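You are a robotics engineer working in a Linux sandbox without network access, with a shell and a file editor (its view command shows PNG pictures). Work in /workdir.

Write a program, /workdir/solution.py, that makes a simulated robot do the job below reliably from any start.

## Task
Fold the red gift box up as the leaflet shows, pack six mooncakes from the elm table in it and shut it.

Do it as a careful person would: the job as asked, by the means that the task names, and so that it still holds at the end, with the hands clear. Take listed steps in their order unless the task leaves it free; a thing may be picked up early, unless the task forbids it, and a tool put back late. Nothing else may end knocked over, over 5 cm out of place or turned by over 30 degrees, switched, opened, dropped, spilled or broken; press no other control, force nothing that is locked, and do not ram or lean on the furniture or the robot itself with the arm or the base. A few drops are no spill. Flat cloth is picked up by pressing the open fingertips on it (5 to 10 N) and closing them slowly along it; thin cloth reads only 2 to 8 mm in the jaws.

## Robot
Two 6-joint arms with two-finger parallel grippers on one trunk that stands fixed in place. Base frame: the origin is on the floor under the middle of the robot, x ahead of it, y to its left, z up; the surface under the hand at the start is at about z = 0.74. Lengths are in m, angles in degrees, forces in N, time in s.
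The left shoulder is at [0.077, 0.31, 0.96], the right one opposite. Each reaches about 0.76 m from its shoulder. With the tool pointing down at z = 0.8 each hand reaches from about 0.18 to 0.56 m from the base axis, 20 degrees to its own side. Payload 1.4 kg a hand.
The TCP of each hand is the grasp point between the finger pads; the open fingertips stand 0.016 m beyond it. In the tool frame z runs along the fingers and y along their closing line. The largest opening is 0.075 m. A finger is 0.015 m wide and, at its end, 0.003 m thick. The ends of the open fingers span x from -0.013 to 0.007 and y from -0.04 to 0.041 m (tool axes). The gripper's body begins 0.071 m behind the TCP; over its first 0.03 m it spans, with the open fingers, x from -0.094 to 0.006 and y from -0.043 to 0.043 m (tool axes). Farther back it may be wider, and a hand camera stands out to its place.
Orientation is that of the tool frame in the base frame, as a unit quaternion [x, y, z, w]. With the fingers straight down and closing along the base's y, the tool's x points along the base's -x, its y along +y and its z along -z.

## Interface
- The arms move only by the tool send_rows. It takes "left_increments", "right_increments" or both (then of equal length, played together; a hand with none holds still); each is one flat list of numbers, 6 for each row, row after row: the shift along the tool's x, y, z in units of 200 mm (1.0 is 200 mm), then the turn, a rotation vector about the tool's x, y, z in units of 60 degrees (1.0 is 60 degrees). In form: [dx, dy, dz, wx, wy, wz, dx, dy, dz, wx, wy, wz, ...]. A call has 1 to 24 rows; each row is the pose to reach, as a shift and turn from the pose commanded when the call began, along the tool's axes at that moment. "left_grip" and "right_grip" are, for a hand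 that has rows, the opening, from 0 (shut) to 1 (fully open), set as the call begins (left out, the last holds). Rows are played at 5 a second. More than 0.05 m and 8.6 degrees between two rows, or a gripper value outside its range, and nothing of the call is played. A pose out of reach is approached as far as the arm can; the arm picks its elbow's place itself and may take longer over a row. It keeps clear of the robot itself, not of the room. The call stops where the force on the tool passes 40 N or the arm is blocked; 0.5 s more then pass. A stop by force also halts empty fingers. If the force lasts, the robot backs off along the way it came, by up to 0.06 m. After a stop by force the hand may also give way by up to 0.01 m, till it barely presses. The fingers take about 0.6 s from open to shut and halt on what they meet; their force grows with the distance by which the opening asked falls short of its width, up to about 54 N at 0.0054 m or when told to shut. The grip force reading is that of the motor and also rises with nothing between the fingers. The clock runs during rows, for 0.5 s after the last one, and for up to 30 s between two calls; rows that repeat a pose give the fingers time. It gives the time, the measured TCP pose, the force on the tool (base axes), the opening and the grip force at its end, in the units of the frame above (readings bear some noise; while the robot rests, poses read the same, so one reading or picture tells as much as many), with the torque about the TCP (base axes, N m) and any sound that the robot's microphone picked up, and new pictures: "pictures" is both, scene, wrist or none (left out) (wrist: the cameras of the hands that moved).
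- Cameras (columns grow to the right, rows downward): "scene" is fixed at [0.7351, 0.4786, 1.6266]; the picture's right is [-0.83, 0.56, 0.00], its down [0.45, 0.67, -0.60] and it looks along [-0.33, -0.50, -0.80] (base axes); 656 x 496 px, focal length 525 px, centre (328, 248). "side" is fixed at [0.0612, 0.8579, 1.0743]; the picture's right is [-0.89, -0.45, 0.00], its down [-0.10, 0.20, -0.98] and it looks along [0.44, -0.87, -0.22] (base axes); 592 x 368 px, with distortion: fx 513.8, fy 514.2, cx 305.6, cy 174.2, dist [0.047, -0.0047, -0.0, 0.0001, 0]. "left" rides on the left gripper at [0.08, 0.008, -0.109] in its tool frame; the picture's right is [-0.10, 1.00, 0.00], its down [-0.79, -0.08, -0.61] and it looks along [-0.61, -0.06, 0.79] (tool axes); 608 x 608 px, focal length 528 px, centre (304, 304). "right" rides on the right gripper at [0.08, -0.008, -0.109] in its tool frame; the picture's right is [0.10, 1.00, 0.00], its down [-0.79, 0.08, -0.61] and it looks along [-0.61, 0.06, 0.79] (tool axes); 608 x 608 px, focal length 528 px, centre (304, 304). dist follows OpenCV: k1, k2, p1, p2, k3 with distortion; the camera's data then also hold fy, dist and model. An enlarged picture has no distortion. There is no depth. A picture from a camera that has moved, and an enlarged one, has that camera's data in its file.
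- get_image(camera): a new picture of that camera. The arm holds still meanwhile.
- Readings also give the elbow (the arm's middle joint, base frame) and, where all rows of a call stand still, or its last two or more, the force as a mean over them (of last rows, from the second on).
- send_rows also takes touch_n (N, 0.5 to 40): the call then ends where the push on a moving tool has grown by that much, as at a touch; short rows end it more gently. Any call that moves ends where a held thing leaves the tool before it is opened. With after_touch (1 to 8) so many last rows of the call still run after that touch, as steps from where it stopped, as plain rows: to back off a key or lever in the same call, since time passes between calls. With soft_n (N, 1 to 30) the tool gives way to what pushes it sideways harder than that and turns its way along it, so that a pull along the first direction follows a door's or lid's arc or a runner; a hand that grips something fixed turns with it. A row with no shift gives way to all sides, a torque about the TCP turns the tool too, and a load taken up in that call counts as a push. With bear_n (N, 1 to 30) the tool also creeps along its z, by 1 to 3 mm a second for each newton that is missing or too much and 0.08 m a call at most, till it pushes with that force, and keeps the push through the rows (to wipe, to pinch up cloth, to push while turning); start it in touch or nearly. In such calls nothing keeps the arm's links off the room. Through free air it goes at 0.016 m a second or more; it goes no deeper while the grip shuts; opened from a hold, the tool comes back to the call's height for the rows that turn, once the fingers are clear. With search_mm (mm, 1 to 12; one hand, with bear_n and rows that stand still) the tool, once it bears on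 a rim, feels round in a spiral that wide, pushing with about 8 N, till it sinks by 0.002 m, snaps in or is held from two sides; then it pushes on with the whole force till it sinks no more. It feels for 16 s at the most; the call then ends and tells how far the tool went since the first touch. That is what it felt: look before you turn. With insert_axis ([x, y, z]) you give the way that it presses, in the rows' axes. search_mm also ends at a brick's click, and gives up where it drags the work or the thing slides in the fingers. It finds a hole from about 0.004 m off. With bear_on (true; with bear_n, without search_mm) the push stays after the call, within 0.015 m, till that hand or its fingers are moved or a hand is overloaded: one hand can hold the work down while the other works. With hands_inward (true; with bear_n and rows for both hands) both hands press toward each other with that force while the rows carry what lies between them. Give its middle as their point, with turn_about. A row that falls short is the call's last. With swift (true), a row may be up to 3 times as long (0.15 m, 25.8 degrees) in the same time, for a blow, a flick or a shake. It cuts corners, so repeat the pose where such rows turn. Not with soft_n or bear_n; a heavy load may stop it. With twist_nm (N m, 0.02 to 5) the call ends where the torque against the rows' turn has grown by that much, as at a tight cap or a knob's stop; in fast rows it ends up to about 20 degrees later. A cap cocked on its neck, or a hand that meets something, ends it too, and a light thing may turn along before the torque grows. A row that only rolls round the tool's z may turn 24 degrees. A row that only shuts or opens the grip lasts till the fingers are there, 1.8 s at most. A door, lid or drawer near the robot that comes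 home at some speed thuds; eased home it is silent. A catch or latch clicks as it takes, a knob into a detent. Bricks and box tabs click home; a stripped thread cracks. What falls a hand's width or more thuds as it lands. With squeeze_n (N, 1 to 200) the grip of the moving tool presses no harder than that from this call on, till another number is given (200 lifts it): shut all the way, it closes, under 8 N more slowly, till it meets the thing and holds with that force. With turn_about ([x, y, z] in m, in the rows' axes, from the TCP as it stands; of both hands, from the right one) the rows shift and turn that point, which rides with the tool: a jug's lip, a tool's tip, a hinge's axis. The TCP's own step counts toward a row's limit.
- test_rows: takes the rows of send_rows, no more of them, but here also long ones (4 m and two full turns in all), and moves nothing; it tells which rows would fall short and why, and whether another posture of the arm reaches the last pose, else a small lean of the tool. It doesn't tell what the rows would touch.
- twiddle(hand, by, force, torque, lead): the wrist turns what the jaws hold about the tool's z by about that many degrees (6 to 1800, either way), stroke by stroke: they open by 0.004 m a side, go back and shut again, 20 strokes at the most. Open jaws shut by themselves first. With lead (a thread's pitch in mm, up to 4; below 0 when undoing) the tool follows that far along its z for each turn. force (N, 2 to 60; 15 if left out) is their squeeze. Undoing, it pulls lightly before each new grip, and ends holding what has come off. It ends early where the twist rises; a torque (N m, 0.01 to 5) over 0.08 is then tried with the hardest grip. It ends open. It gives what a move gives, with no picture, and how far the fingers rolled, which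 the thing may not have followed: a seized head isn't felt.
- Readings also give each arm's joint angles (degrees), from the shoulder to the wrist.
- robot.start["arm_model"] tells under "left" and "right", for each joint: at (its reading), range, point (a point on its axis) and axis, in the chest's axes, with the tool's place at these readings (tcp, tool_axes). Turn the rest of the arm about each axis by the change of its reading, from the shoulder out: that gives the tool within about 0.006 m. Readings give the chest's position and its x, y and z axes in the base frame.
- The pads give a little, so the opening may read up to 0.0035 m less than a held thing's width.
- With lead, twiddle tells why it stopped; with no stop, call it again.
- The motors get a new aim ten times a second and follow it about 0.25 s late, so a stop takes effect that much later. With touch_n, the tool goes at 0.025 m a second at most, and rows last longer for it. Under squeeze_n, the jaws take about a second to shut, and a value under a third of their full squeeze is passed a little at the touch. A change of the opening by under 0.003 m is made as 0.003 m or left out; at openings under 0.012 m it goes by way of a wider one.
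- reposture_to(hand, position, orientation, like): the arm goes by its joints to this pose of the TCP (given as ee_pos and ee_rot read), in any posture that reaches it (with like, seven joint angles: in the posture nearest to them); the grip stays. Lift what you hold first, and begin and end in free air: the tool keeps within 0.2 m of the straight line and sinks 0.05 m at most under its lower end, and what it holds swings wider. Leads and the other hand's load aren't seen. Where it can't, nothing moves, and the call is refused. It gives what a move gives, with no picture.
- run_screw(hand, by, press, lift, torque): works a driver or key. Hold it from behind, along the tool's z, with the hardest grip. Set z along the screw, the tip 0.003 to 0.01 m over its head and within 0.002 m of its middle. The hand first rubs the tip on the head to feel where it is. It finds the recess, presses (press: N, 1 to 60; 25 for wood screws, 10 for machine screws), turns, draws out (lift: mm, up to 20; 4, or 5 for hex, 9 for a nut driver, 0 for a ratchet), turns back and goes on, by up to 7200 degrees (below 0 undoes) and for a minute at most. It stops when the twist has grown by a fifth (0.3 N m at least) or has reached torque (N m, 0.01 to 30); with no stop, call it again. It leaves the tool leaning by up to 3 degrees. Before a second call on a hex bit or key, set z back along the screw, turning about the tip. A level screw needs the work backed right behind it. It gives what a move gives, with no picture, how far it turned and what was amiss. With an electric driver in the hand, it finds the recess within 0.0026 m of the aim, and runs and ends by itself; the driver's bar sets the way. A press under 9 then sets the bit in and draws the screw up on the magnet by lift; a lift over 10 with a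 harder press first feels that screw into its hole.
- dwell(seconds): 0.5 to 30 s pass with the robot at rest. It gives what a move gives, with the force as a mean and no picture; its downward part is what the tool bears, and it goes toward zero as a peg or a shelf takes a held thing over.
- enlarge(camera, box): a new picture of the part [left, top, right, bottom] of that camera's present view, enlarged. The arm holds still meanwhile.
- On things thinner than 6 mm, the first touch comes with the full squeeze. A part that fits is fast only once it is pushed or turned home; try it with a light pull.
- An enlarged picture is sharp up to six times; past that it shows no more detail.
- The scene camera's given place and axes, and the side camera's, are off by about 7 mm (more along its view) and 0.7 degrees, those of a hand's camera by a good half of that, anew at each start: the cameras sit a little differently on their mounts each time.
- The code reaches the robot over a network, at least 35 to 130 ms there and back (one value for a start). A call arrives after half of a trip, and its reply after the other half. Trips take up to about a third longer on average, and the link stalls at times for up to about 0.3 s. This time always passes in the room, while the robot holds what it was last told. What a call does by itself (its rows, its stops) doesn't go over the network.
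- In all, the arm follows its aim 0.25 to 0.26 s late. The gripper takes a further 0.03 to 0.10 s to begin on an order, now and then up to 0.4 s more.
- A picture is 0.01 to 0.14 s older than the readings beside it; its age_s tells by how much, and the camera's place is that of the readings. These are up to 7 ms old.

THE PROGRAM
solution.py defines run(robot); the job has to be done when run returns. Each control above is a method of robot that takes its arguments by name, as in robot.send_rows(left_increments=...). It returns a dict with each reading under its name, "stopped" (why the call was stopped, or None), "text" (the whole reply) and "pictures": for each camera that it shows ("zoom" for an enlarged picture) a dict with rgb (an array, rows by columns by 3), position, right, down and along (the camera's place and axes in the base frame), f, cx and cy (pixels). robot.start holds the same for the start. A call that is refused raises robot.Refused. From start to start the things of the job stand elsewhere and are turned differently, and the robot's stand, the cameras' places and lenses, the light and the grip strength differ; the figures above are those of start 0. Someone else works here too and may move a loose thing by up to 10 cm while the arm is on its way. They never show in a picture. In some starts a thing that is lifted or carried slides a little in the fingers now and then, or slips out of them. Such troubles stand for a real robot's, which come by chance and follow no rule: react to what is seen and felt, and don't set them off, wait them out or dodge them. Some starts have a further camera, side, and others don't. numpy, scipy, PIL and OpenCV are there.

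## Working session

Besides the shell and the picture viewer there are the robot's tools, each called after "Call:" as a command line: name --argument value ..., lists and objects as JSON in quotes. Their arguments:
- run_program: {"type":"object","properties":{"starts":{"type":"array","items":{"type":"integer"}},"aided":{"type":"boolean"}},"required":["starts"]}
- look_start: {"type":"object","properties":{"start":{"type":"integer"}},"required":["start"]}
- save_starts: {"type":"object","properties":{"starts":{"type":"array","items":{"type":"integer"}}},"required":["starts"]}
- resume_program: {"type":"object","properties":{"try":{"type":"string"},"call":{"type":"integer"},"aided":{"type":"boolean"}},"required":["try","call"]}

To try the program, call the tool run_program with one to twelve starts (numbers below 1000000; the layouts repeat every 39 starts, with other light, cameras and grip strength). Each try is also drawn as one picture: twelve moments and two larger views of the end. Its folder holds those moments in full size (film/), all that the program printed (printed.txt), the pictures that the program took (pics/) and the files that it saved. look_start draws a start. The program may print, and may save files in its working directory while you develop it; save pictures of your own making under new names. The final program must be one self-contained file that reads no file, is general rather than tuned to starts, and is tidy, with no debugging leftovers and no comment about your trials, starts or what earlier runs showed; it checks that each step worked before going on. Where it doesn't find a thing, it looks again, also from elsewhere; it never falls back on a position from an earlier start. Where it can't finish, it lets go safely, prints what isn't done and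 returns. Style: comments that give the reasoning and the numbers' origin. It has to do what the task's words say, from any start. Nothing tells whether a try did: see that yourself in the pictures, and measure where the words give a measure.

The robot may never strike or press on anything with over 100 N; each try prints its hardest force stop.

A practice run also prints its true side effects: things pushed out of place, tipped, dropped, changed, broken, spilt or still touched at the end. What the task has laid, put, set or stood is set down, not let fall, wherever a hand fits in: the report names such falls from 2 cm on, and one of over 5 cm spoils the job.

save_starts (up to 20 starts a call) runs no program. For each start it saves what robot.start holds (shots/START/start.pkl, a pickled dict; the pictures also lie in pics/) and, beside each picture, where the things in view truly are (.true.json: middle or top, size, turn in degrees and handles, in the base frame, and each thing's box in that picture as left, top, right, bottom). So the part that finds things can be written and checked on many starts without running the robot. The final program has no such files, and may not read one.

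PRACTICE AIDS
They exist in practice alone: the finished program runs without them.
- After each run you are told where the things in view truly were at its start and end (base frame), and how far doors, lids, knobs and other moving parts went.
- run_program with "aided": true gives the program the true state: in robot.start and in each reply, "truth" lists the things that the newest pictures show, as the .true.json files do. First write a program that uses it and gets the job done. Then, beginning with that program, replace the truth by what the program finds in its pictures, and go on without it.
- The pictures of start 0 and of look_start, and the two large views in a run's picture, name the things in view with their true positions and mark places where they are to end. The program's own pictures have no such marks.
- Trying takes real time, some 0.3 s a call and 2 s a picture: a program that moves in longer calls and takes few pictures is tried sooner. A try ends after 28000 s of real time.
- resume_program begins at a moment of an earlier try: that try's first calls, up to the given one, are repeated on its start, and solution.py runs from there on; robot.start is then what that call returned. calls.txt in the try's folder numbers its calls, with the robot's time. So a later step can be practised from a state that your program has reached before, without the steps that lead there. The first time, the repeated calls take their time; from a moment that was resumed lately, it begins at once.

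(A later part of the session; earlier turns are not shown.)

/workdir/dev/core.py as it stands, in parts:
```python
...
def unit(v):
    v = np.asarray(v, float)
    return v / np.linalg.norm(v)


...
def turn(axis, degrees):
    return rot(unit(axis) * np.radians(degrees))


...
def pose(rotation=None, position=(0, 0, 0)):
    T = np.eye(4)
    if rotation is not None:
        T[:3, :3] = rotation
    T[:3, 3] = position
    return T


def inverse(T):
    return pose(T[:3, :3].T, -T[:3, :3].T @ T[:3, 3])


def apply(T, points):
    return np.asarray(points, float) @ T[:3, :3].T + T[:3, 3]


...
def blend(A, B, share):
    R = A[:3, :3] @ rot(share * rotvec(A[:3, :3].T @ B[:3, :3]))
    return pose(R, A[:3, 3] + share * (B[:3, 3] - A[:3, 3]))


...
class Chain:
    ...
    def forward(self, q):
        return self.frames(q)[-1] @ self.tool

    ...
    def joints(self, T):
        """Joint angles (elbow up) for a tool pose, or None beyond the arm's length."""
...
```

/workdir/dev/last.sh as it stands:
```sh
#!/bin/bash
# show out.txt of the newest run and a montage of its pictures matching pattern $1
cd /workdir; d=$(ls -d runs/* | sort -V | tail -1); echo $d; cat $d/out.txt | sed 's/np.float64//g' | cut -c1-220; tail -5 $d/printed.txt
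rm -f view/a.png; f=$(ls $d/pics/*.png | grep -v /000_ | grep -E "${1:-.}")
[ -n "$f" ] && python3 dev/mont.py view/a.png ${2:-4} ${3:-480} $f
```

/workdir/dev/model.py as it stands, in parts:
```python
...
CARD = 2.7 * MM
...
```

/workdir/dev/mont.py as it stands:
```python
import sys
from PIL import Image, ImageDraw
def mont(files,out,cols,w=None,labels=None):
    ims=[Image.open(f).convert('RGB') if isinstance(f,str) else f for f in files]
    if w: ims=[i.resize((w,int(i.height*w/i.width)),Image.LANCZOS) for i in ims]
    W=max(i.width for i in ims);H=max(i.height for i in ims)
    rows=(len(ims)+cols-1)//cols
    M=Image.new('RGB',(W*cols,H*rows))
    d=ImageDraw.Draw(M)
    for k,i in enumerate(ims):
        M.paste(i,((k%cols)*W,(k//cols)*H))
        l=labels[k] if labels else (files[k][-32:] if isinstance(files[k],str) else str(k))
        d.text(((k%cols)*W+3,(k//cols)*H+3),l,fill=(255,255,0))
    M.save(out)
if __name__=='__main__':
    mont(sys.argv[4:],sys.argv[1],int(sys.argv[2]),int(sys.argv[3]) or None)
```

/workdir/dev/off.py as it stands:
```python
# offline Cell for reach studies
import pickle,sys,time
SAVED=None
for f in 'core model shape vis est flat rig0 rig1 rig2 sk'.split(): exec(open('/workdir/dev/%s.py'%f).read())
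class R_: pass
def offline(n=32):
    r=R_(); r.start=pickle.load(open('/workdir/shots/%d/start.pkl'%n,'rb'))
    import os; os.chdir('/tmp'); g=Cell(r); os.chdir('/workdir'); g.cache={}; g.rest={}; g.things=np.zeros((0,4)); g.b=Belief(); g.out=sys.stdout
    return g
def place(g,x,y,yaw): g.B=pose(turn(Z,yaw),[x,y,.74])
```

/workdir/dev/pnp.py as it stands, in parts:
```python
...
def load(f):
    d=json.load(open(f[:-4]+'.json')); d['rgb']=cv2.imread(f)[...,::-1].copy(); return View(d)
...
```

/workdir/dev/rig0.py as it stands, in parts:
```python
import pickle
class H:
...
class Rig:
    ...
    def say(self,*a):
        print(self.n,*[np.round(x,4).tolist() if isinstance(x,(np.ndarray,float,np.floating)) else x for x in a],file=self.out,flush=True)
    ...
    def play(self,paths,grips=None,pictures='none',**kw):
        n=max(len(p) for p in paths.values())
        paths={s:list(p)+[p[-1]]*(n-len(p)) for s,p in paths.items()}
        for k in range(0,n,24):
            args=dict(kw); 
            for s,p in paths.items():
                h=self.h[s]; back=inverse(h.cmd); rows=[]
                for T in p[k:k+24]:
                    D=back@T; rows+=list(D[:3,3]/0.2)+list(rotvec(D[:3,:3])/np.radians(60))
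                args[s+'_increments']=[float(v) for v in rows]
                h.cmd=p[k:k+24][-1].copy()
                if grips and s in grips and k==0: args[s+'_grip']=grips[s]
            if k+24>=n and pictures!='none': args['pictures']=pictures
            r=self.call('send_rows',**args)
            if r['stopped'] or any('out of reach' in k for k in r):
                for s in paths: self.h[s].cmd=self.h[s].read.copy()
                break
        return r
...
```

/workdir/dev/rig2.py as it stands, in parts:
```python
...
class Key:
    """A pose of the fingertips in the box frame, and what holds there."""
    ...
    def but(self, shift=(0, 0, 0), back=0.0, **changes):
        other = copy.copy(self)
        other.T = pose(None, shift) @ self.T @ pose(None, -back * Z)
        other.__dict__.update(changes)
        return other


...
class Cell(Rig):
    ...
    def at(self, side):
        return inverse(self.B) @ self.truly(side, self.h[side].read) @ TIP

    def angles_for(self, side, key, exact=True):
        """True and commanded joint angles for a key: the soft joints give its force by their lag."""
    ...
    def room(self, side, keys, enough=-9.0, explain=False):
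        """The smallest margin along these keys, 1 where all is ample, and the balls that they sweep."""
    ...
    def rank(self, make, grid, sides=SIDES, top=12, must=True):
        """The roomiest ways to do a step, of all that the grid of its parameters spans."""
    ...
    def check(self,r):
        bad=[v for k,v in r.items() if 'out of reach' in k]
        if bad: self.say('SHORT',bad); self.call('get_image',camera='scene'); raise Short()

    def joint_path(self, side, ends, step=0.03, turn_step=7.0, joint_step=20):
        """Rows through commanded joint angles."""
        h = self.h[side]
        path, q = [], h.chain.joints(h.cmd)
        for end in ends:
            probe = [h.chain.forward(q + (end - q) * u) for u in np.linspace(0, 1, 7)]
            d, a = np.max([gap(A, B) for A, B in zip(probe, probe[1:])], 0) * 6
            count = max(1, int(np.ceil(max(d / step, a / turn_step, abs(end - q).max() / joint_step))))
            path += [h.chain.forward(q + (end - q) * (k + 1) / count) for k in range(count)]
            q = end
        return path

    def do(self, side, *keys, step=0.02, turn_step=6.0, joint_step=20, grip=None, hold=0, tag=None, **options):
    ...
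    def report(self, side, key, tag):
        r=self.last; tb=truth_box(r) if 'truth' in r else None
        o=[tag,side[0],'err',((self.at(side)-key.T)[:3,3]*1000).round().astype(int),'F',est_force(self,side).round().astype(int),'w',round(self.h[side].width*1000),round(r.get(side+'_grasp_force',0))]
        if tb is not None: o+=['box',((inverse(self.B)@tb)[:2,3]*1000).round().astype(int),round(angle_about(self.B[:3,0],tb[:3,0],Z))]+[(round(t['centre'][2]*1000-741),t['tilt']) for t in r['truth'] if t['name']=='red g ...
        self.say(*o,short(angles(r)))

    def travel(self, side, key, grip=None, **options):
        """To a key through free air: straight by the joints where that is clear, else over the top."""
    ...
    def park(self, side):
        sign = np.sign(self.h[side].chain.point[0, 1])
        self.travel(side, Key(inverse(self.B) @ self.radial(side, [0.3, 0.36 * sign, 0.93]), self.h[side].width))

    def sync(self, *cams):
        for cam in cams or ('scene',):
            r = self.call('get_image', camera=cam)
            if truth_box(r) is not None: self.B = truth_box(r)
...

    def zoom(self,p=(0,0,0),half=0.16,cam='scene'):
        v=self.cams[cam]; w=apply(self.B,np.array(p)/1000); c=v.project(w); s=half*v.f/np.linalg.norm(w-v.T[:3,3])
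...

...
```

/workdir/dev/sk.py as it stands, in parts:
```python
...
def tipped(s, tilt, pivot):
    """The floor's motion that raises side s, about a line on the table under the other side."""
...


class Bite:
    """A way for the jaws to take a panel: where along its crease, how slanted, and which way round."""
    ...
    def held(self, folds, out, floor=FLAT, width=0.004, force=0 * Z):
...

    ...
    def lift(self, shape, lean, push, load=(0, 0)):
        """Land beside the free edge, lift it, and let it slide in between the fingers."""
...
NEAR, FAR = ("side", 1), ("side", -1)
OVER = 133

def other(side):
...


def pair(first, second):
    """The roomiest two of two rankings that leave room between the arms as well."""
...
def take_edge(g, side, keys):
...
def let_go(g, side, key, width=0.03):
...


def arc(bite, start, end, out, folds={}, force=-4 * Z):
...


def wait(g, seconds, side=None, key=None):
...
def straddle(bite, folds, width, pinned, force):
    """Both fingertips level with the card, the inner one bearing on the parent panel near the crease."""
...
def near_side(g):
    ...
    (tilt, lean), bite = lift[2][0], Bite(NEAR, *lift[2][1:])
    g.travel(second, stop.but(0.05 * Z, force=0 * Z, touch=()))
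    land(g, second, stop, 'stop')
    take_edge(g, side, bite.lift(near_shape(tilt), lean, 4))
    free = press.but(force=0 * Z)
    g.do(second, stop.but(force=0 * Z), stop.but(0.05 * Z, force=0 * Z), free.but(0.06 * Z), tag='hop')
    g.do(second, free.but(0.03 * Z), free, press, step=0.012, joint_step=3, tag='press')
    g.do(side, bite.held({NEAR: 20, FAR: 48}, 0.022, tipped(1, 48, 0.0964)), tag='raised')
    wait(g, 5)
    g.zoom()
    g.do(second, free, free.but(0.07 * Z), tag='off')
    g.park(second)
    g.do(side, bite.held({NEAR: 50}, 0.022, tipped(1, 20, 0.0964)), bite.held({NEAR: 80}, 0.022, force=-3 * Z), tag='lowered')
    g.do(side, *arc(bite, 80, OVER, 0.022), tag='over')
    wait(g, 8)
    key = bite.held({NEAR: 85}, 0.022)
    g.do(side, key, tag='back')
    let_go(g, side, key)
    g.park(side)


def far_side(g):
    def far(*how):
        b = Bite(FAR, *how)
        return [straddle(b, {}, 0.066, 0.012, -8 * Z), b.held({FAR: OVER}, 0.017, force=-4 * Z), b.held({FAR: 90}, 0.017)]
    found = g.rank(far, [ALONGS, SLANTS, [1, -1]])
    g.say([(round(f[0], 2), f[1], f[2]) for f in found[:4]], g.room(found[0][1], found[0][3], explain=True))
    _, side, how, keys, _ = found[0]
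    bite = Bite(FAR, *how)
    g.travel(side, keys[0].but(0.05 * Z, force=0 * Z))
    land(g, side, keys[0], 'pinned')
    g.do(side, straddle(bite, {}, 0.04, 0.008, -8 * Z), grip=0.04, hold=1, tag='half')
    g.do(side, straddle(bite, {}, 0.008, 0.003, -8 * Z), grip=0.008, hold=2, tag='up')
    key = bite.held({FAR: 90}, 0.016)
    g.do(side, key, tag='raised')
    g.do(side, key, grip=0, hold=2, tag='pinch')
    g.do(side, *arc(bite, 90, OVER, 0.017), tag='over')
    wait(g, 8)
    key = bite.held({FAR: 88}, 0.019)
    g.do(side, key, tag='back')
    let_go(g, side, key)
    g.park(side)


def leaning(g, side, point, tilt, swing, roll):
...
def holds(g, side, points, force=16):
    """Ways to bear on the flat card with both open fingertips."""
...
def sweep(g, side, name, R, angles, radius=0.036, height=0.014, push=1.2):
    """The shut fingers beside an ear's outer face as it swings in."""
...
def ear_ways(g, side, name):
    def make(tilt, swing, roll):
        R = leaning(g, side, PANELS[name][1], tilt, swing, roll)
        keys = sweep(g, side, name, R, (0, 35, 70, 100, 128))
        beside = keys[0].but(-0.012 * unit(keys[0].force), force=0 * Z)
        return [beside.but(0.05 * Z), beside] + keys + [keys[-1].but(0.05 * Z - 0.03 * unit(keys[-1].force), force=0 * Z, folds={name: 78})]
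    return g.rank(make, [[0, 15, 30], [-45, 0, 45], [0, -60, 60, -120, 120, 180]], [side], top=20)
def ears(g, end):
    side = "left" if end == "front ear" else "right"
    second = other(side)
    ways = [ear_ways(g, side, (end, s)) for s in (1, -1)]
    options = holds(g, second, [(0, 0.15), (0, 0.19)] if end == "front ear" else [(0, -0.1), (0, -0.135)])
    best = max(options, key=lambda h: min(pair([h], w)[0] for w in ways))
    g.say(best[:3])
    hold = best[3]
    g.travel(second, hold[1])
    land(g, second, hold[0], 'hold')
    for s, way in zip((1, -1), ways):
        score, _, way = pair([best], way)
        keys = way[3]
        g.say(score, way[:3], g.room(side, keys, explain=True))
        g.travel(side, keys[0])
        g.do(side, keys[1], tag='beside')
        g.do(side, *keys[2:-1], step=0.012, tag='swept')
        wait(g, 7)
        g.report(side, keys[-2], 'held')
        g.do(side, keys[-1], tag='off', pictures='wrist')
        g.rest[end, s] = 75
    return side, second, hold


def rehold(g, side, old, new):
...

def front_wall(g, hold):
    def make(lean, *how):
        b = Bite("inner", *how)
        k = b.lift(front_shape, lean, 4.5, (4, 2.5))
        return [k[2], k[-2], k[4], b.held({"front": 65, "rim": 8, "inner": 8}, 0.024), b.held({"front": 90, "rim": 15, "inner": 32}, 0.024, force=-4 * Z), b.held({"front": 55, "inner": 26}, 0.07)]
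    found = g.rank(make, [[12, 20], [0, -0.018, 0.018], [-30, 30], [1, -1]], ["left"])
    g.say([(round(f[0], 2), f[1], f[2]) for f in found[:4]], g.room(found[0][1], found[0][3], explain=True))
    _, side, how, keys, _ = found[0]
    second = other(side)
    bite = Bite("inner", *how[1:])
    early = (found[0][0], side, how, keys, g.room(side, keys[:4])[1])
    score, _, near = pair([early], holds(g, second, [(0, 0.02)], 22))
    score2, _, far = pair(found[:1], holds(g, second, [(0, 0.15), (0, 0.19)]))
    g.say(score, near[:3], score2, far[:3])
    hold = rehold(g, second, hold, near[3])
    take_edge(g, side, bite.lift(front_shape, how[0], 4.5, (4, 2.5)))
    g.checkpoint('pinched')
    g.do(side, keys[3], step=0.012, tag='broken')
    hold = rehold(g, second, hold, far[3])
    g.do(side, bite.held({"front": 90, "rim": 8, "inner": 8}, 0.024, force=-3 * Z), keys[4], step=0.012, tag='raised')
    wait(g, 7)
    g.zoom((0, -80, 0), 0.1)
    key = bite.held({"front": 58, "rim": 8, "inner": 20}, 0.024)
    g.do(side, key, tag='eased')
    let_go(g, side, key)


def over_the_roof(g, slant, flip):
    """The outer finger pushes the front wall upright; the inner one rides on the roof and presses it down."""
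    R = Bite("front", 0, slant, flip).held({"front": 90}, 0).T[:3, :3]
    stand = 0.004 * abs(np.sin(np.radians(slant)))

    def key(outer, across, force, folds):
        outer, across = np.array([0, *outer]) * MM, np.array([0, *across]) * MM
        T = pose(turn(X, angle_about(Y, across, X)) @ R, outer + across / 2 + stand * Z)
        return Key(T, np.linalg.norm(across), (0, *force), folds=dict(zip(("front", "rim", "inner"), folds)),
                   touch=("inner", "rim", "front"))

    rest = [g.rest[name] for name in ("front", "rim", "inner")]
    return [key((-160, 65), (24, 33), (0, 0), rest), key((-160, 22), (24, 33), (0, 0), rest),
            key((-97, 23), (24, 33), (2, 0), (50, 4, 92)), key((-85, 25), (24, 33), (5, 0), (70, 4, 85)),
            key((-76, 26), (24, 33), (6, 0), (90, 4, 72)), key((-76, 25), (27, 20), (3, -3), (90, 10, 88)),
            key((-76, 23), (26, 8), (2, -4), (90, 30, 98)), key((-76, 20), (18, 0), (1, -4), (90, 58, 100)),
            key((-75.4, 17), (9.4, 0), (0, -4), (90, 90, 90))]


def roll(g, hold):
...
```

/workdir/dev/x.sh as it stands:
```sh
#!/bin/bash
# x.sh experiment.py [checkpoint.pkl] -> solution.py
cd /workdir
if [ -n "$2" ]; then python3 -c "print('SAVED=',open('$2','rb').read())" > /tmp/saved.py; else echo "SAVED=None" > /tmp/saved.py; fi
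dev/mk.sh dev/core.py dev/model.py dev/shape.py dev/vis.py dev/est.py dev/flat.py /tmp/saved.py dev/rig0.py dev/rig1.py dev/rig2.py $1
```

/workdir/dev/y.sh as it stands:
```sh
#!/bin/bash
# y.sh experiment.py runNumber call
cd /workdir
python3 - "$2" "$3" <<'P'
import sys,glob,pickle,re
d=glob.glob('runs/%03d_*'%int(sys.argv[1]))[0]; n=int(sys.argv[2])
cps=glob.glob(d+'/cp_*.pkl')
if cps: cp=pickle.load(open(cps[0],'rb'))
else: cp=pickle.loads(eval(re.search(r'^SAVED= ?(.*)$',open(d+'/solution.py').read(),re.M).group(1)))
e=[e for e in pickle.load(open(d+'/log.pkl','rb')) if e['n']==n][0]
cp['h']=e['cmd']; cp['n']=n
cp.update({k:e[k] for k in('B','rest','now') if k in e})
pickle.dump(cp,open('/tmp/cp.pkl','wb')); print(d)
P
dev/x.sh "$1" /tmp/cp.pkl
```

```bash
cd /workdir
python3 - <<'P'
s=open('/workdir/dev/sk.py').read()
s=s.replace("OVER = 133","OVER = 147")
s=s.replace('''    g.do(side, bite.held({NEAR: 50}, 0.022, tipped(1, 20, 0.0964)), bite.held({NEAR: 80}, 0.022, force=-3 * Z), tag='lowered')
    g.do(side, *arc(bite, 80, OVER, 0.022), tag='over')
    wait(g, 8)
    key = bite.held({NEAR: 85}, 0.022)
''','''    g.do(side, bite.held({NEAR: 50}, 0.022, tipped(1, 20, 0.0964)), bite.held({NEAR: 80}, 0.022, tipped(1, 6, 0.0964)), tag='lowered')
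    g.do(side, *arc(bite, 80, OVER, 0.022), step=0.008, tag='over', pictures='both')
    wait(g, 10)
    key = bite.held({NEAR: 90}, 0.022)
''')
s=s.replace('''    wait(g, 5)
    g.zoom()
''','''    wait(g, 5)
''')
s=s.replace('''    g.do(side, straddle(bite, {}, 0.008, 0.003, -8 * Z), grip=0.008, hold=2, tag='up')
''','''    g.do(side, straddle(bite, {}, 0.02, 0.006, -8 * Z), grip=0.02, hold=2, tag='up')
    g.do(side, straddle(bite, {}, 0.02, 0.006, -10 * Z).but(0.004 * X), hold=1, tag='reseat')
    g.do(side, straddle(bite, {}, 0.008, 0.003, -8 * Z), grip=0.008, hold=2, tag='up')
''')
s=s.replace('''    g.do(side, *arc(bite, 90, OVER, 0.017), tag='over')
    wait(g, 8)
''','''    g.do(side, *arc(bite, 90, OVER, 0.017), tag='over', pictures='both')
    wait(g, 10)
''')
s=s.replace('''[straddle(b, {}, 0.066, 0.012, -8 * Z), b.held({FAR: OVER}, 0.017, force=-4 * Z), b.held({FAR: 90}, 0.017)]''','''[straddle(b, {}, 0.066, 0.012, -8 * Z), b.held({FAR: OVER}, 0.017, force=-4 * Z), b.held({FAR: 90}, 0.017), b.held({FAR: 90}, 0.06, width=0.03)]''')
s=s.replace('''        keys = sweep(g, side, name, R, (0, 35, 70, 100, 128))
        beside = keys[0].but(-0.012 * unit(keys[0].force), force=0 * Z)
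        return [beside.but(0.05 * Z), beside] + keys + [keys[-1].but(0.05 * Z - 0.03 * unit(keys[-1].force), force=0 * Z, folds={name: 78})]''','''        keys = sweep(g, side, name, R, (min(g.rest.get(name, 0), 0), 35, 70, 100, 128))
        beside, clear = (k.but(-0.012 * unit(k.force), force=0 * Z) for k in keys[:3:2])
        return [beside.but(0.05 * Z), beside] + keys + [keys[3].but(force=0 * Z), clear, clear.but(0.05 * Z)]''')
s=s.replace('''        g.do(side, *keys[2:-1], step=0.012, tag='swept')
        wait(g, 7)
        g.report(side, keys[-2], 'held')
        g.do(side, keys[-1], tag='off', pictures='wrist')''','''        g.do(side, *keys[2:-3], step=0.012, tag='swept')
        wait(g, 7)
        g.do(side, *keys[-3:], tag='off', pictures='wrist')''')
s+='''

def both(g, keys, step=0.02, hold=0, tag=None):
    """Both hands at once, key by key."""
    paths = {side: [] for side in keys}
    q = {side: g.h[side].chain.joints(g.h[side].cmd) for side in keys}
    for stage in zip(*keys.values()):
        ends = {side: g.angles_for(side, key)[1] for side, key in zip(keys, stage)}
        count = max(len(g.joint_path(side, [ends[side]], step, 6.0, 6, q[side])) for side in keys)
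        for side in keys:
            paths[side] += [g.h[side].chain.forward(q[side] + (ends[side] - q[side]) * (k + 1) / count) for k in range(count)]
        q = ends
    g.check(g.play({side: path + path[-1:] * hold for side, path in paths.items()}))
    if tag:
        for side in keys: g.report(side, keys[side][-1], tag)


def drag(g, goal, press=7.0):
    """Slide the card over the table under the fingertips of both hands."""
    motion = inverse(g.B) @ goal

    def moved(key, share, slide=0.0):
        D = blend(np.eye(4), motion, share)
        way = apply(motion, key.T[:3, 3]) - key.T[:3, 3]
        return Key(D @ key.T, key.width, key.force + slide * press * way / max(np.linalg.norm(way), 0.02), touch=key.touch, floor=D)

    def ways(side, points):
        def make(point, tilt, swing, roll):
            R = leaning(g, side, np.array([*point, 0]), tilt, swing, roll)
            key = Key(pose(R, [*point, CARD + 0.004 * np.hypot(*R[2, :2])]), 0.03, -press * Z, touch=("floor", "lid", "back", "front", "rim", "inner", "flap"))
            return [key, moved(key, 1, 0.5), key.but(0.05 * Z, force=0 * Z)]
        return g.rank(make, [points, [0, 15, 30], [-30, 0, 30], [0, 180]], [side], top=10)

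    score, *found = pair(ways("left", [(0, -0.095), (0, -0.05)]), ways("right", [(0, 0.2), (0, 0.16)]))
    g.say(score, [f[:3] for f in found])
    for f in found:
        g.travel(f[1], f[3][2])
    keys = {f[1]: f[3][0] for f in found}
    both(g, {side: [k.but(0.005 * Z, force=0 * Z), k.but(-0.004 * Z, force=0 * Z), k] for side, k in keys.items()}, 0.012, tag='down')
    both(g, {side: [moved(k, u, 0.4) for u in (0.25, 0.5, 0.75, 1)] for side, k in keys.items()}, 0.015, 1, 'dragged')
    both(g, {side: [moved(k, 1), moved(k, 1).but(0.05 * Z, force=0 * Z)] for side, k in keys.items()}, 0.012, tag='up')
'''
open('/workdir/dev/sk.py','w').write(s)
s=open('/workdir/dev/rig2.py').read()
s=s.replace("def joint_path(self, side, ends, step=0.03, turn_step=7.0, joint_step=20):","def joint_path(self, side, ends, step=0.03, turn_step=7.0, joint_step=20, start=None):")
s=s.replace("path, q = [], h.chain.joints(h.cmd)\n","path, q = [], h.chain.joints(h.cmd) if start is None else start\n")
open('/workdir/dev/rig2.py','w').write(s)
P
cat > dev/e33.py <<'E'
def work(g):
    g.things=np.array([[*p,0.753,0.027] for p in ((.487,-.297),(.638,-.2),(.501,.286),(.642,.145),(.407,-.313),(.353,.274))])
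    drag(g, pose(turn(Z,194),[0.385,0.06,0.74]))
    g.park('left'); g.park('right')
    g.sync()
    near_side(g)
    g.sync()
    far_side(g)
    g.sync()
    g.zoom()
E
dev/x.sh "dev/sk.py dev/e33.py" runs/046_start32/cp_cal.pkl
```

```text
(no output)
```

Call:
resume_program --try "046_start32" --call 10 --aided true

```text
start 32: the program ran to its end; ended at 161 s after 48 calls; force stops 0; side effects: none; picture: runs/062_start32/film.png
truly, at the start (base frame, m): red gift box middle [0.422, 0.037, 0.741], turned -179.0 degrees; mooncake middle [0.487, -0.297, 0.753], turned -10.0 degrees; red gift box inside top [0.422, 0.035, 0.743], turned -179.0 degrees; mooncake middle [0.638, -0.2, 0.753], turned 44.0 degrees; mooncake middle [0.501, 0.286, 0.753], turned -73.0 degrees; mooncake middle [0.642, 0.145, 0.753], turned 20.0 degrees; mooncake middle [0.407, -0.313, 0.753], turned -39.0 degrees; mooncake middle [0.353, 0.274, 0.753], turned -104.0 degrees; red gift box right lid wing middle [0.317, -0.152, 0.741], turned to 0.0 degrees (shut 90.0, open 0.0); red gift box right back ear middle [0.306, -0.059, 0.741], turned to 0.0 degrees (shut 90.0, open 0.0); red gift box lid middle [0.425, -0.147, 0.741], turned to 0.0 degrees (shut 90.0, open 0.0); red gift box back wall middle [0.423, -0.058, 0.741], turned to -0.0 degrees (shut 90.0, open 0.0); red gift box right side middle [0.305, 0.035, 0.741], turned to 0.0 degrees (shut 90.0, open 0.0); red gift box lid flap middle [0.426, -0.233, 0.741], turned to 0.0 degrees (shut 90.0, open 0.0); green lead middle [0.393, 0.445, 0.742]; wide green plug middle [0.372, 0.559, 0.744], turned -107.0 degrees
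truly, at the end (base frame, m): red gift box middle [0.424, 0.05, 0.742], turned -172.0 degrees; mooncake middle [0.487, -0.297, 0.753], turned -10.0 degrees; red gift box inside top [0.424, 0.049, 0.743], turned -172.0 degrees; mooncake middle [0.646, -0.211, 0.753], turned 39.0 degrees; mooncake middle [0.501, 0.286, 0.753], turned -73.0 degrees; mooncake middle [0.642, 0.145, 0.753], turned 20.0 degrees; mooncake middle [0.407, -0.313, 0.753], turned -39.0 degrees; mooncake middle [0.353, 0.274, 0.753], turned -104.0 degrees; red gift box left side middle [0.52, 0.064, 0.762], turned to 87.5 degrees (shut 90.0, open 0.0); red gift box left front ear middle [0.512, 0.159, 0.762], turned to -12.0 degrees (shut 90.0, open 0.0); red gift box left back ear middle [0.538, -0.028, 0.762], turned to -12.3 degrees (shut 90.0, open 0.0); red gift box front wall middle [0.411, 0.144, 0.742], turned to 0.0 degrees (shut 90.0, open 0.0); red gift box back wall middle [0.437, -0.044, 0.742], turned to 0.0 degrees (shut 90.0, open 0.0); red gift box wall top middle [0.407, 0.168, 0.742], turned to 0.0 degrees (shut 90.0, open 0.0); red gift box inner wall middle [0.404, 0.191, 0.742], turned to -0.0 degrees (shut 90.0, open 0.0); red gift box left lid wing middle [0.556, -0.12, 0.742], turned to 1.3 degrees (shut 90.0, open 0.0)
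truly, parts that move: red gift box right lid wing turns from 90 (shut) to 0 (open) degrees: 0 at the start, 0 to 0 on the way, 0 at the end; red gift box right back ear turns from 90 (shut) to 0 (open) degrees: 0 at the start, -16.2 to 0 on the way, -4.7 at the end; red gift box lid turns from 90 (shut) to 0 (open) degrees: 0 at the start, 0 to 2.5 on the way, 2.5 at the end; red gift box back wall turns from 90 (shut) to 0 (open) degrees: -0 at the start, -1.5 to 12.6 on the way, 0 at the end; red gift box right side turns from 90 (shut) to 0 (open) degrees: 0 at the start, 0 to 143.2 on the way, 84.8 at the end; red gift box lid flap turns from 90 (shut) to 0 (open) degrees: 0 at the start, 0 to 0.2 on the way, 0.2 at the end; red gift box right front ear turns from 90 (shut) to 0 (open) degrees: 0 at the start, -15.3 to 0 on the way, -2.9 at the end; red gift box front wall turns from 90 (shut) to 0 (open) degrees: -0 at the start, -0 to 1.8 on the way, 0 at the end
```

```bash
cd /workdir; dev/last.sh "scene|zoom" 4 400
```

```text
runs/062_start32
10 1.2 [(1.2, 'left', [(0, -0.095), 0, 0, 0]), (1.2, 'right', [(0, 0.2), 0, -30, 0])]
13 down l err [0, 1, 0] F [0, 0, -7] w 30 0 box [0, 1] 0 (1, 0) 
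13 down r err [-1, 0, 1] F [0, 0, -7] w 31 0 box [0, 1] 0 (1, 0) 
14 dragged l err [-6, 2, 0] F [3, -1, -7] w 30 0 box [20, -16] 7 (1, 0) 
14 dragged r err [3, 1, 1] F [-1, -3, -7] w 31 0 box [20, -16] 7 (1, 0) 
15 up l err [1, -1, -2] F [0, 0, 1] w 30 0 box [20, -16] 7 (1, 0) 
15 up r err [2, 0, -3] F [0, 0, 1] w 31 0 box [20, -16] 7 (1, 0) 
18 sync [0.402, 0.053] -172 
18 0.0648 ((0.2505149896585991), 'left', [(30, 30), 0.03, -30, 1]) ((0.9186694348803967), 'right', [0, 35, 35, -90]) ((1.1447813602851462), 'right', [0.05, 35, 60, 0])
20 stop r err [3, -1, -2] F [2, 1, -9] w 0 46 box [0, 0] 0 (1, 0) 
22 landed l err [1, 1, -3] F [-1, 0, -4] w 69 0 box [0, 0] 0 (1, 0) 
23 touch l err [-1, 0, -3] F [-4, 0, -2] w 70 2 box [-1, -1] -1 (1, 0) 
24 lift l err [-3, -2, 0] F [-3, 0, 1] w 60 2 box [-3, -2] -1 (10, 4) rs=2
25 lift l err [-7, 0, 2] F [-3, 1, -1] w 60 1 box [-3, -3] -1 (17, 7) rs=2
26 lift l err [-8, -3, 1] F [-3, 1, -1] w 45 1 box [-5, -4] -2 (20, 8) ls=1 rs=3
27 lift l err [-13, -2, 4] F [-2, 1, -1] w 30 1 box [-13, -3] -2 (48, 21) ls=1 rs=2
28 lift l err [-7, -7, 1] F [-2, 1, -2] w 20 0 box [-22, -4] -3 (69, 30) bw=-1 ls=1 rs=2
29 lift l err [-4, -4, 1] F [-4, 2, -3] w 20 1 box [-21, -4] -2 (67, 29) ls=1 rs=2
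30 pinch l err [-4, -2, 3] F [-2, 2, -3] w 2 60 box [-18, -5] -1 (62, 27) ls=3 rs=32
32 hop r err [0, 2, -4] F [0, 0, 1] w 0 46 box [-18, -5] -1 (62, 27) bw=-2 ls=3 rs=31
33 press r err [2, 1, 0] F [0, 0, -16] w 0 46 box [-17, -6] -1 (54, 33) bw=9 llw=4 ls=33 rs=24
34 raised l err [6, -4, -7] F [1, 0, 2] w 2 60 box [-28, -6] -1 (69, 45) bw=13 llw=8 ls=44 rs=24
36 off r err [2, 1, -3] F [0, 0, 1] w 0 46 box [-33, -5] -1 (74, 40) bw=4 llw=3 ls=25 lid=2 rs=28
38 lowered l err [-8, 5, 5] F [1, 1, -2] w 2 60 box [-10, 1] -1 (15, 8) bw=-1 fw=2 rs=76
39 over l err [-6, 0, 1] F [2, 1, -4] w 2 60 box [-14, -4] 0 (1, 0) ls=23 rbe=-6 rfe=-6 rs=141
41 back l err [-3, 3, 1] F [0, 0, 0] w 2 60 box [-6, -3] 0 (2, 2) bw=-1 fw=2 ls=23 rbe=-5 rfe=-3 rs=90
45 sync [0.407, 0.057] -172 rbe=-5 lid=2 rs=85 rfe=-3 fw=1 lfe=1 ls=23 llw=3
45 [((1.14), 'left', [0, 20, -1]), ((1.13), 'left', [0.045, 20, -1]), ((1.13), 'left', [-0.045, 0, -1]), ((1.11), 'left', [0.045, 35, -1])] ((1.4), ('joints', 1))
47 pinned l err [-1, 1, -1] F [-1, 0, -8] w 66 0 box [0, 0] 0 (0, 0) fw=1 lfe=1 llw=1 ls=23
48 half l err [-2, 2, -1] F [-1, 0, -7] w 40 0 box [4, 0] 0 (0, 0) fw=1 lfe=1 llw=1 ls=23
49 up l err [-10, 4, 8] F [0, 0, -10] w 22 9 box [5, 0] 0 (0, 0) fw=1 lfe=1 llw=1 ls=39
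50 reseat l err [-13, 4, 7] F [0, 0, -11] w 22 10 box [5, 0] 0 (0, 0) fw=1 lfe=1 llw=1 ls=39
51 up l err [-8, 4, 18] F [-2, 1, -14] w 10 17 box [5, 0] 0 (0, 0) fw=1 lfe=1 llw=1 ls=60
52 raised l err [-8, 4, 8] F [0, 0, -2] w 9 12 box [5, 0] 0 (0, 0) fw=1 lfe=1 llw=1 ls=64
53 pinch l err [-2, 3, 14] F [-1, 0, -4] w 2 25 box [-3, 0] 1 (1, 0) fw=1 lfe=1 llw=1 ls=88
54 over l err [-5, 8, 11] F [0, -1, -4] w 3 60 box [-19, 5] 0 (0, 0) lbe=-10 lfe=-10 ls=143 rs=85
56 back l err [-12, 10, 11] F [1, -1, -2] w 2 60 box [-14, 8] 0 (1, 0) lbe=-12 lfe=-12 llw=1 ls=91
57 SHORT ["row 1 (row 1: the arm can't take that pose from this posture; short by 0.0 m and 3.0 degrees)"]
58 real 263 cpu 6
58 checkpoint end call 58
```

```bash
cd /workdir; cat > /tmp/r2.py <<'E'
exec(open('/workdir/dev/off.py').read())
g=offline()
L=pickle.load(open('runs/062_start32/log.pkl','rb'))
c=g.h['left'].chain
print(c.range.tolist())
for e in L:
    if e['n']>=52 and e['n']<58:
        print(e['n'],e['name'],e['q']['left'].round(1),c.joints(e['cmd']['left']).round(1),len(e['kw'].get('left_increments',[]))//6, np.round(e['kw'].get('left_increments',[0]*6)[:6],3))
print(L[-2]['r']['text'][:900])
E
python3 /tmp/r2.py
```

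```text
[[-148.0, 173.0], [-88.0, 118.0], [2.0, 175.0], [-88.0, 88.0], [2.0, 178.0], [-118.0, 118.0]]
52 send_rows [ 25.7  54.7  69.   41.9  72.8 -55.9] [ 26.   55.2  69.9  42.2  73.3 -56.3] 3 [-0.046  0.028 -0.059 -0.021 -0.02   0.008]
53 send_rows [ 25.6  53.8  69.5  43.   71.9 -56. ] [ 26.   55.2  69.9  42.2  73.3 -56.3] 3 [0. 0. 0. 0. 0. 0.]
54 send_rows [ 41.1  47.5 126.8 -53.7 110.4 -65.2] [ 41.3  50.  128.2 -49.9 110.1 -64.5] 11 [ 0.019 -0.033  0.037 -0.077  0.018  0.034]
55 dwell [ 41.2  47.6 126.9 -53.4 110.3 -65.3] [ 41.3  50.  128.2 -49.9 110.1 -64.5] 0 [0 0 0 0 0 0]
56 send_rows [ 25.6  56.1  65.   44.5  71.9 -56.7] [ 25.6  56.9  65.7  46.4  72.1 -56.6] 10 [-0.021  0.001  0.092  0.081 -0.009 -0.008]
57 send_rows [ 25.7  56.1  65.1  44.1  71.7 -56.7] [ 25.6  56.9  65.7  46.4  72.1 -56.6] 3 [0. 0. 0. 0. 0. 0.]
time: 161.3
left_ee_pos: [0.5194, 0.06, 0.7901]
left_ee_rot: [0.661, 0.723, -0.118, 0.163]
left_ft_force: [-0.1, 0.1, 0.3]
left_mean force: [1.32, -0.14, -0.25]
left_wrist_torque: [-0.06, 0.0, 0.04]
left_width: 0.03
left_grasp_force: 0.2
left_joint angles: [25.7, 56.1, 0.0, 65.1, 44.1, 71.7, -56.7]
left_elbow: [0.2761, 0.196, 1.1069]
left hand out of reach, approached as far as the arm can: row 1 (row 1: the arm can't take that pose from this posture; short by 0.0 m and 3.0 degrees)
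right_ee_pos: [0.3014, -0.3616, 0.9433]
right_ee_rot: [0.132, 0.991, -0.007, 0.0]
right_ft_force: [0.7, -0.3, -0.1]
right_mean force: [0.17, -0.1, -0.02]
right_wrist_torque: [-0.02, -0.01, 0.02]
right_width: 0.0
right_grasp_force: 45.7
right_joint angles: [-13.9, 5.1, 0.0, 107.6, 67.2, 90.8, 1.2]
right_elbow: [0.102, -0.3101, 1.2231]
left joints allow a turn about the tool's z of: [60.0, -180.0]
chest positio
```

```bash
cd /workdir
python3 - <<'P'
s=open('/workdir/dev/rig0.py').read()
s=s.replace('''            if r['stopped'] or any('out of reach' in k for k in r):
''','''            for key in [key for key in r if 'out of reach' in key]:
                m=re.search(r'take that pose.*short by ([0-9.]+) m and ([0-9.]+) deg',r[key])
                if m and float(m[1])<0.005 and float(m[2])<5: self.say('benign',r.pop(key))
            if r['stopped'] or any('out of reach' in k for k in r):
''').replace('import pickle','import pickle,re')
open('/workdir/dev/rig0.py','w').write(s)
s=open('/workdir/dev/sk.py').read()
a=s.index('def front_wall'); b=s.index('def over_the_roof')
s=s[:a]+'''def front_wall(g, hold):
    def make(lean, *how):
        b = Bite("inner", *how)
        k = b.lift(front_shape, lean, 4.5, (4, 2.5))
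        return [k[2], k[-2], k[4]] + [b.held({"front": f, "rim": r, "inner": i}, out, force=-push * Z) for f, r, i, out, push in
                                      ((28, 10, 62, 0.024, 4), (3, 18, 112, 0.024, 6), (25, 3, 72, 0.024, 0), (25, 3, 72, 0.07, 0))]
    found = g.rank(make, [[12, 20], [0, -0.018, 0.018], [-30, 30], [1, -1]], ["left"])
    g.say([(round(f[0], 2), f[1], f[2]) for f in found[:4]], g.room(found[0][1], found[0][3], explain=True))
    _, side, how, keys, _ = found[0]
    second = other(side)
    bite = Bite("inner", *how[1:])
    early = (found[0][0], side, how, keys, g.room(side, keys[:3])[1])
    score, _, near = pair([early], holds(g, second, [(0, 0.02), (0, 0.04)], 22))
    g.say(score, near[:3])
    hold = rehold(g, second, hold, near[3])
    take_edge(g, side, bite.lift(front_shape, how[0], 4.5, (4, 2.5)))
    g.do(side, keys[3], step=0.012, tag='low')
    g.do(second, hold[0].but(force=0 * Z), hold[1])
    g.park(second)
    g.do(side, keys[4], step=0.012, tag='over')
    wait(g, 9)
    g.do(side, keys[5], tag='eased')
    let_go(g, side, keys[5])


'''+s[b:]
open('/workdir/dev/sk.py','w').write(s)
P
cat > dev/e34.py <<'E'
def work(g):
    key = Key(g.at('left'), 0.03)
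    let_go(g, 'left', key)
    g.park('left')
    g.sync()
    side, second, hold = ears(g, 'back ear')
    g.do(second, hold[0].but(force=0*Z), hold[1])
    g.park('left')
    g.sync()
    side, second, hold = ears(g, 'front ear')
    g.park('left')
    g.sync()
    front_wall(g, hold)
    g.park('left')
    g.sync()
    roll(g, None)
    g.park('left')
    g.sync()
    g.zoom((0,-60,0),.1)
E
dev/y.sh "dev/sk.py dev/e34.py" 62 56
```

```text
runs/062_start32
```

Call:
resume_program --try "062_start32" --call 56 --aided true

```text
start 32: the program ran to its end; ended at 346 s after 74 calls; force stops 0; side effects: cake box is still touched; picture: runs/063_start32/film.png
truly, at the start (base frame, m): red gift box middle [0.422, 0.037, 0.741], turned -179.0 degrees; mooncake middle [0.487, -0.297, 0.753], turned -10.0 degrees; red gift box inside top [0.422, 0.035, 0.743], turned -179.0 degrees; mooncake middle [0.638, -0.2, 0.753], turned 44.0 degrees; mooncake middle [0.501, 0.286, 0.753], turned -73.0 degrees; mooncake middle [0.642, 0.145, 0.753], turned 20.0 degrees; mooncake middle [0.407, -0.313, 0.753], turned -39.0 degrees; mooncake middle [0.353, 0.274, 0.753], turned -104.0 degrees; red gift box right lid wing middle [0.317, -0.152, 0.741], turned to 0.0 degrees (shut 90.0, open 0.0); red gift box right back ear middle [0.306, -0.059, 0.741], turned to 0.0 degrees (shut 90.0, open 0.0); red gift box lid middle [0.425, -0.147, 0.741], turned to 0.0 degrees (shut 90.0, open 0.0); red gift box back wall middle [0.423, -0.058, 0.741], turned to -0.0 degrees (shut 90.0, open 0.0); red gift box right side middle [0.305, 0.035, 0.741], turned to 0.0 degrees (shut 90.0, open 0.0); red gift box lid flap middle [0.426, -0.233, 0.741], turned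 to 0.0 degrees (shut 90.0, open 0.0); green lead middle [0.393, 0.445, 0.742]; wide green plug middle [0.372, 0.559, 0.744], turned -107.0 degrees
truly, at the end (base frame, m): red gift box middle [0.434, 0.047, 0.741], turned -173.0 degrees; mooncake middle [0.487, -0.297, 0.753], turned -10.0 degrees; red gift box inside top [0.434, 0.045, 0.743], turned -173.0 degrees; mooncake middle [0.646, -0.211, 0.753], turned 39.0 degrees; mooncake middle [0.501, 0.286, 0.753], turned -73.0 degrees; mooncake middle [0.642, 0.145, 0.753], turned 20.0 degrees; mooncake middle [0.407, -0.313, 0.753], turned -39.0 degrees; mooncake middle [0.353, 0.274, 0.753], turned -104.0 degrees; red gift box back wall middle [0.446, -0.047, 0.742], turned to 0.0 degrees (shut 90.0, open 0.0); red gift box left back ear middle [0.524, -0.024, 0.766], turned to 63.6 degrees (shut 90.0, open 0.0); red gift box right back ear middle [0.352, -0.057, 0.763], turned to 17.7 degrees (shut 90.0, open 0.0); red gift box left side middle [0.534, 0.059, 0.762], turned to 78.5 degrees (shut 90.0, open 0.0); red gift box lid middle [0.457, -0.136, 0.742], turned to -0.0 degrees (shut 90.0, open 0.0); red gift box right side middle [0.333, 0.034, 0.761], turned to 75.0 degrees (shut 90.0, open 0.0); red gift box front wall middle [0.423, 0.136, 0.755], turned to 39.1 degrees (shut 90.0, open 0.0); red gift box left front ear middle [0.5, 0.13, 0.767], turned to 81.6 degrees (shut 90.0, open 0.0)
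truly, parts that move: red gift box right lid wing turns from 90 (shut) to 0 (open) degrees: 0 at the start, 0 to 0.1 on the way, 0.1 at the end; red gift box right back ear turns from 90 (shut) to 0 (open) degrees: 0 at the start, -16.2 to 37.2 on the way, 17.7 at the end; red gift box lid turns from 90 (shut) to 0 (open) degrees: 0 at the start, -0.1 to 2.5 on the way, -0 at the end; red gift box back wall turns from 90 (shut) to 0 (open) degrees: -0 at the start, -5 to 12.6 on the way, 0 at the end; red gift box right side turns from 90 (shut) to 0 (open) degrees: 0 at the start, 0 to 143.2 on the way, 75 at the end; red gift box lid flap turns from 90 (shut) to 0 (open) degrees: 0 at the start, 0 to 0.2 on the way, 0.2 at the end; red gift box right front ear turns from 90 (shut) to 0 (open) degrees: 0 at the start, -15.3 to 105.5 on the way, 68.4 at the end; red gift box front wall turns from 90 (shut) to 0 (open) degrees: -0 at the start, -1.4 to 94.6 on the way, 39.1 at the end
```

```bash
cd /workdir; dev/last.sh "zoom" 2 600 | sed 's/ w [0-9]* [0-9]* box/ box/'
```

```text
runs/063_start32
60 sync [0.421, 0.051] -172 rbe=-5 lid=2 rs=85 rfe=-3 lfe=-12 ls=88 llw=1 lbe=-12
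60 ((1.1835501490159033), 'left', [(0, -0.135), 0, 60, 0])
62 hold l err [-2, 0, -2] F [0, 0, -15] box [0, 0] 0 (1, 0) lfe=-12 ls=87 rfe=-3 rs=85
62 1.1322 ((1.1321768589478725), 'right', [30, 45, -60]) ((1.32), ('trunk', 1))
64 beside r err [-1, -1, 3] F [0, -1, -2] box [0, 0] 0 (1, 0) lfe=-12 rbe=-5 rfe=-3 rs=85
65 swept r err [17, 38, 6] F [-2, -12, -13] box [-3, -8] 0 (2, 1) bw=-5 fw=1 lfe=-12 rbe=34 rfe=-3
67 off r err [2, -2, 0] F [0, 1, 0] box [-3, -9] 0 (1, 0) bw=-1 lfe=-12 rbe=18 rfe=-3
67 1.0762 ((1.1635911716929446), 'right', [30, 0, 0]) ((1.64), ('joints', 0))
69 beside r err [-1, 0, 5] F [-1, 0, -1] box [-3, -9] 0 (1, 0) lbe=-12 lfe=-12 llw=1 ls=87 rfe=-3
70 swept r err [-4, -2, 4] F [-1, -1, -1] box [-3, -9] 0 (1, 0) lbe=109 lfe=-12 ls=75 rfe=-3
72 off r err [2, 1, -3] F [0, 0, 1] box [-3, -9] 0 (1, 0) lbe=64 lfe=-12 llw=1 rfe=-3
75 sync [0.423, 0.059] -172 rbe=18 rs=85 rfe=-3 lfe=-12 ls=79 llw=1 lbe=64
75 (1.2, 'right', [(0, 0.19), 0, 0, 0])
77 hold r err [0, -1, 0] F [0, 0, -16] box [0, 0] 0 (1, 0) lbe=64 llw=1 rbe=18 rs=85
77 1.1025 ((1.1024655730448825), 'left', [0, 45, 60]) ((1.02), ('joints', 1))
79 beside l err [2, 0, 1] F [0, 0, -1] box [0, 0] 0 (1, 0) llw=1 rbe=18 rfe=-3 rs=85
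80 swept l err [33, -35, 1] F [-2, 7, -6] box [-1, 0] 0 (1, 0) fw=-1 llw=1 rfe=29 rs=97 wt=1
82 off l err [4, 2, 0] F [-1, -1, 0] box [-1, 0] 0 (1, 0) fw=-1 llw=1 rfe=13 wt=1
82 1.2 (1.2, 'left', [15, 0, 60]) ((2.3), ('joints', 0))
84 beside l err [0, 1, 3] F [0, 0, -1] box [-1, 0] 0 (1, 0) lfe=-12 llw=1 ls=79 rbe=18
85 swept l err [-5, 0, 4] F [-1, 1, -1] box [-1, 0] 0 (1, 0) fw=-1 lfe=138 llw=1 ls=83 wt=1
87 off l err [0, -1, -1] F [0, 0, 0] box [-1, 0] 0 (1, 0) lfe=82 llw=1 wt=1
89 sync [0.424, 0.059] -172 rbe=18 rs=97 rfe=13 wt=1 lfe=82 ls=83 llw=1 lbe=64
89 [((1.12), 'left', [12, 0.018, 30, -1]), ((1.12), 'left', [20, 0.018, 30, -1]), ((1.11), 'left', [12, 0, 30, -1]), ((1.11), 'left', [20, 0, 30, -1])] ((1.22), ('joints', 2))
89 0.6947 ((0.6946660555128598), 'right', [(0, 0.04), 30, 60, 180])
92 hold r err [4, 4, -4] F [0, 0, -22] box [0, -1] 0 (0, 0) lbe=64 lfe=82 ls=83 rbe=18 rs=85
94 landed l err [-2, 0, -1] F [0, 1, -5] box [0, -1] 0 (0, 0) iw=1 lbe=64 lfe=82 ls=83 rbe=18 wt=1
95 touch l err [-1, 1, 0] F [0, 5, -4] box [0, -1] 0 (0, 0) iw=1 lbe=64 lfe=82 ls=83 rbe=18 wt=1
96 lift l err [-1, 1, -4] F [0, 4, 3] box [0, 0] 0 (0, 0) fw=5 iw=5 lbe=64 lfe=82 ls=83 rbe=18 wt=6
97 lift l err [-3, 4, 1] F [1, 4, 2] box [0, 0] 0 (0, 0) fw=10 iw=10 lbe=64 lfe=82 ls=83 rbe=18 wt=10
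98 lift l err [-3, 6, 2] F [0, 4, 1] box [0, 0] 0 (0, 0) fw=14 iw=11 lbe=64 lfe=82 ls=83 rbe=18 wt=12
99 lift l err [-3, 10, 1] F [2, 3, 2] box [0, 0] 0 (0, 0) fw=37 iw=12 lbe=64 lfe=82 ls=83 rbe=18 wt=13
100 lift l err [3, 2, -8] F [3, 2, 3] box [0, 0] 0 (0, 0) fw=56 iw=9 lbe=64 lfe=82 ls=82 rbe=18 wt=11
101 lift l err [6, 3, -1] F [-1, 4, -4] box [0, 0] 0 (0, 0) fw=60 iw=8 lbe=64 lfe=83 ls=82 rfe=69 wt=9
102 pinch l err [6, 0, -2] F [-1, 2, -2] box [0, 0] 0 (0, 0) fw=65 iw=5 lbe=64 lfe=84 ls=82 rfe=73 wt=7
103 low l err [5, 1, 0] F [-2, -1, -5] box [0, 0] 0 (0, 0) fw=40 iw=41 lbe=64 lfe=82 rbe=18 rfe=59 wt=18
106 over l err [0, 3, -4] F [0, 0, -5] box [-8, 10] 0 (4, 3) fw=8 iw=110 lbe=64 lfe=82 ls=82 rfe=64 rs=85 wt=15
108 eased l err [-1, 0, 0] F [0, 0, 0] box [-6, 6] 0 (8, 2) fw=18 iw=71 lbe=64 lfe=82 ls=82 rfe=47 rs=76 wt=8
112 sync [0.431, 0.054] -172 rbe=18 rs=76 rfe=47 fw=18 wt=7 iw=66 lfe=82 ls=82 llw=1 lbe=64
112 [((0.66), 'left', [20, -1]), ((0.55), 'left', [0, -1]), ((0.2), 'left', [35, -1]), ((-0.26), 'left', [-20, -1])] ((0.6), ('things', 1))
112 0.5543 ((0.5543210200031345), 'left', [0, -1]) ((0.7054782860735642), 'right', [(0, 0.05), 30, 60, 180])
115 hold r err [4, 3, -5] F [0, 0, -22] box [0, -1] 0 (0, 0) fw=18 iw=66 lbe=64 ls=82 rbe=18 wt=7
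116 beside l err [-1, -1, 1] F [0, 1, 0] box [0, -1] 0 (0, 0) fw=18 iw=66 lbe=64 lfe=82 ls=82 rbe=18 wt=7
117 roof l err [-3, -18, -2] F [-1, 12, -4] box [0, -1] 0 (0, 0) fw=26 iw=66 lbe=64 lfe=82 rbe=18 rfe=50 wt=7
118 roof l err [-6, -19, 1] F [-1, 16, -5] box [-2, 7] -1 (0, 0) fw=33 iw=66 lbe=64 lfe=82 rbe=18 rfe=52 wt=7
119 roof l err [-5, 10, 23] F [0, 6, -4] box [-2, 7] -1 (0, 0) fw=92 iw=61 lbe=64 lfe=99 rbe=18 rfe=99 wt=7
120 roof l err [-5, 10, 23] F [-1, 5, -10] box [-2, 7] -1 (0, 0) fw=93 iw=61 lbe=64 lfe=110 rbe=18 rfe=101 wt=7
121 roof l err [-6, 11, 24] F [-1, 4, -13] box [-2, 7] -1 (0, 0) fw=93 iw=62 lbe=64 lfe=110 rbe=18 rfe=101 wt=7
122 roof l err [-6, 13, 30] F [-1, 1, -15] box [-2, 7] -1 (0, 0) fw=95 iw=69 lbe=64 lfe=121 rbe=18 rfe=105 wt=8
123 squeezed l err [-6, 17, 32] F [-1, 0, -16] box [-2, 7] -1 (0, 0) fw=92 iw=77 lbe=64 lfe=96 rbe=18 rfe=101 wt=8
124 pushed l err [-5, 18, 27] F [-2, 1, -30] box [-2, 7] -1 (0, 0) fw=94 iw=81 lbe=64 lfe=110 rbe=18 rfe=106 wt=10
125 eased l err [-8, 17, 30] F [-1, -1, -12] box [-2, 7] -1 (0, 0) fw=92 iw=83 lbe=64 lfe=99 rbe=18 rfe=103 wt=11
126 open l err [-7, -1, 18] F [0, 1, -7] box [-2, 7] -1 (0, 0) fw=29 iw=101 lbe=64 lfe=82 rbe=18 rfe=66 wt=11
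127 up l err [-2, -4, -3] F [0, 1, 1] box [-2, 7] -1 (0, 0) fw=39 iw=66 lbe=64 lfe=82 rbe=18 rfe=68 wt=7
129 sync [0.434, 0.047] -173 rbe=18 rs=75 rfe=68 fw=39 wt=7 iw=66 lfe=82 ls=78 llw=1 lbe=64
130 real 380 cpu 13
130 checkpoint end call 130
```

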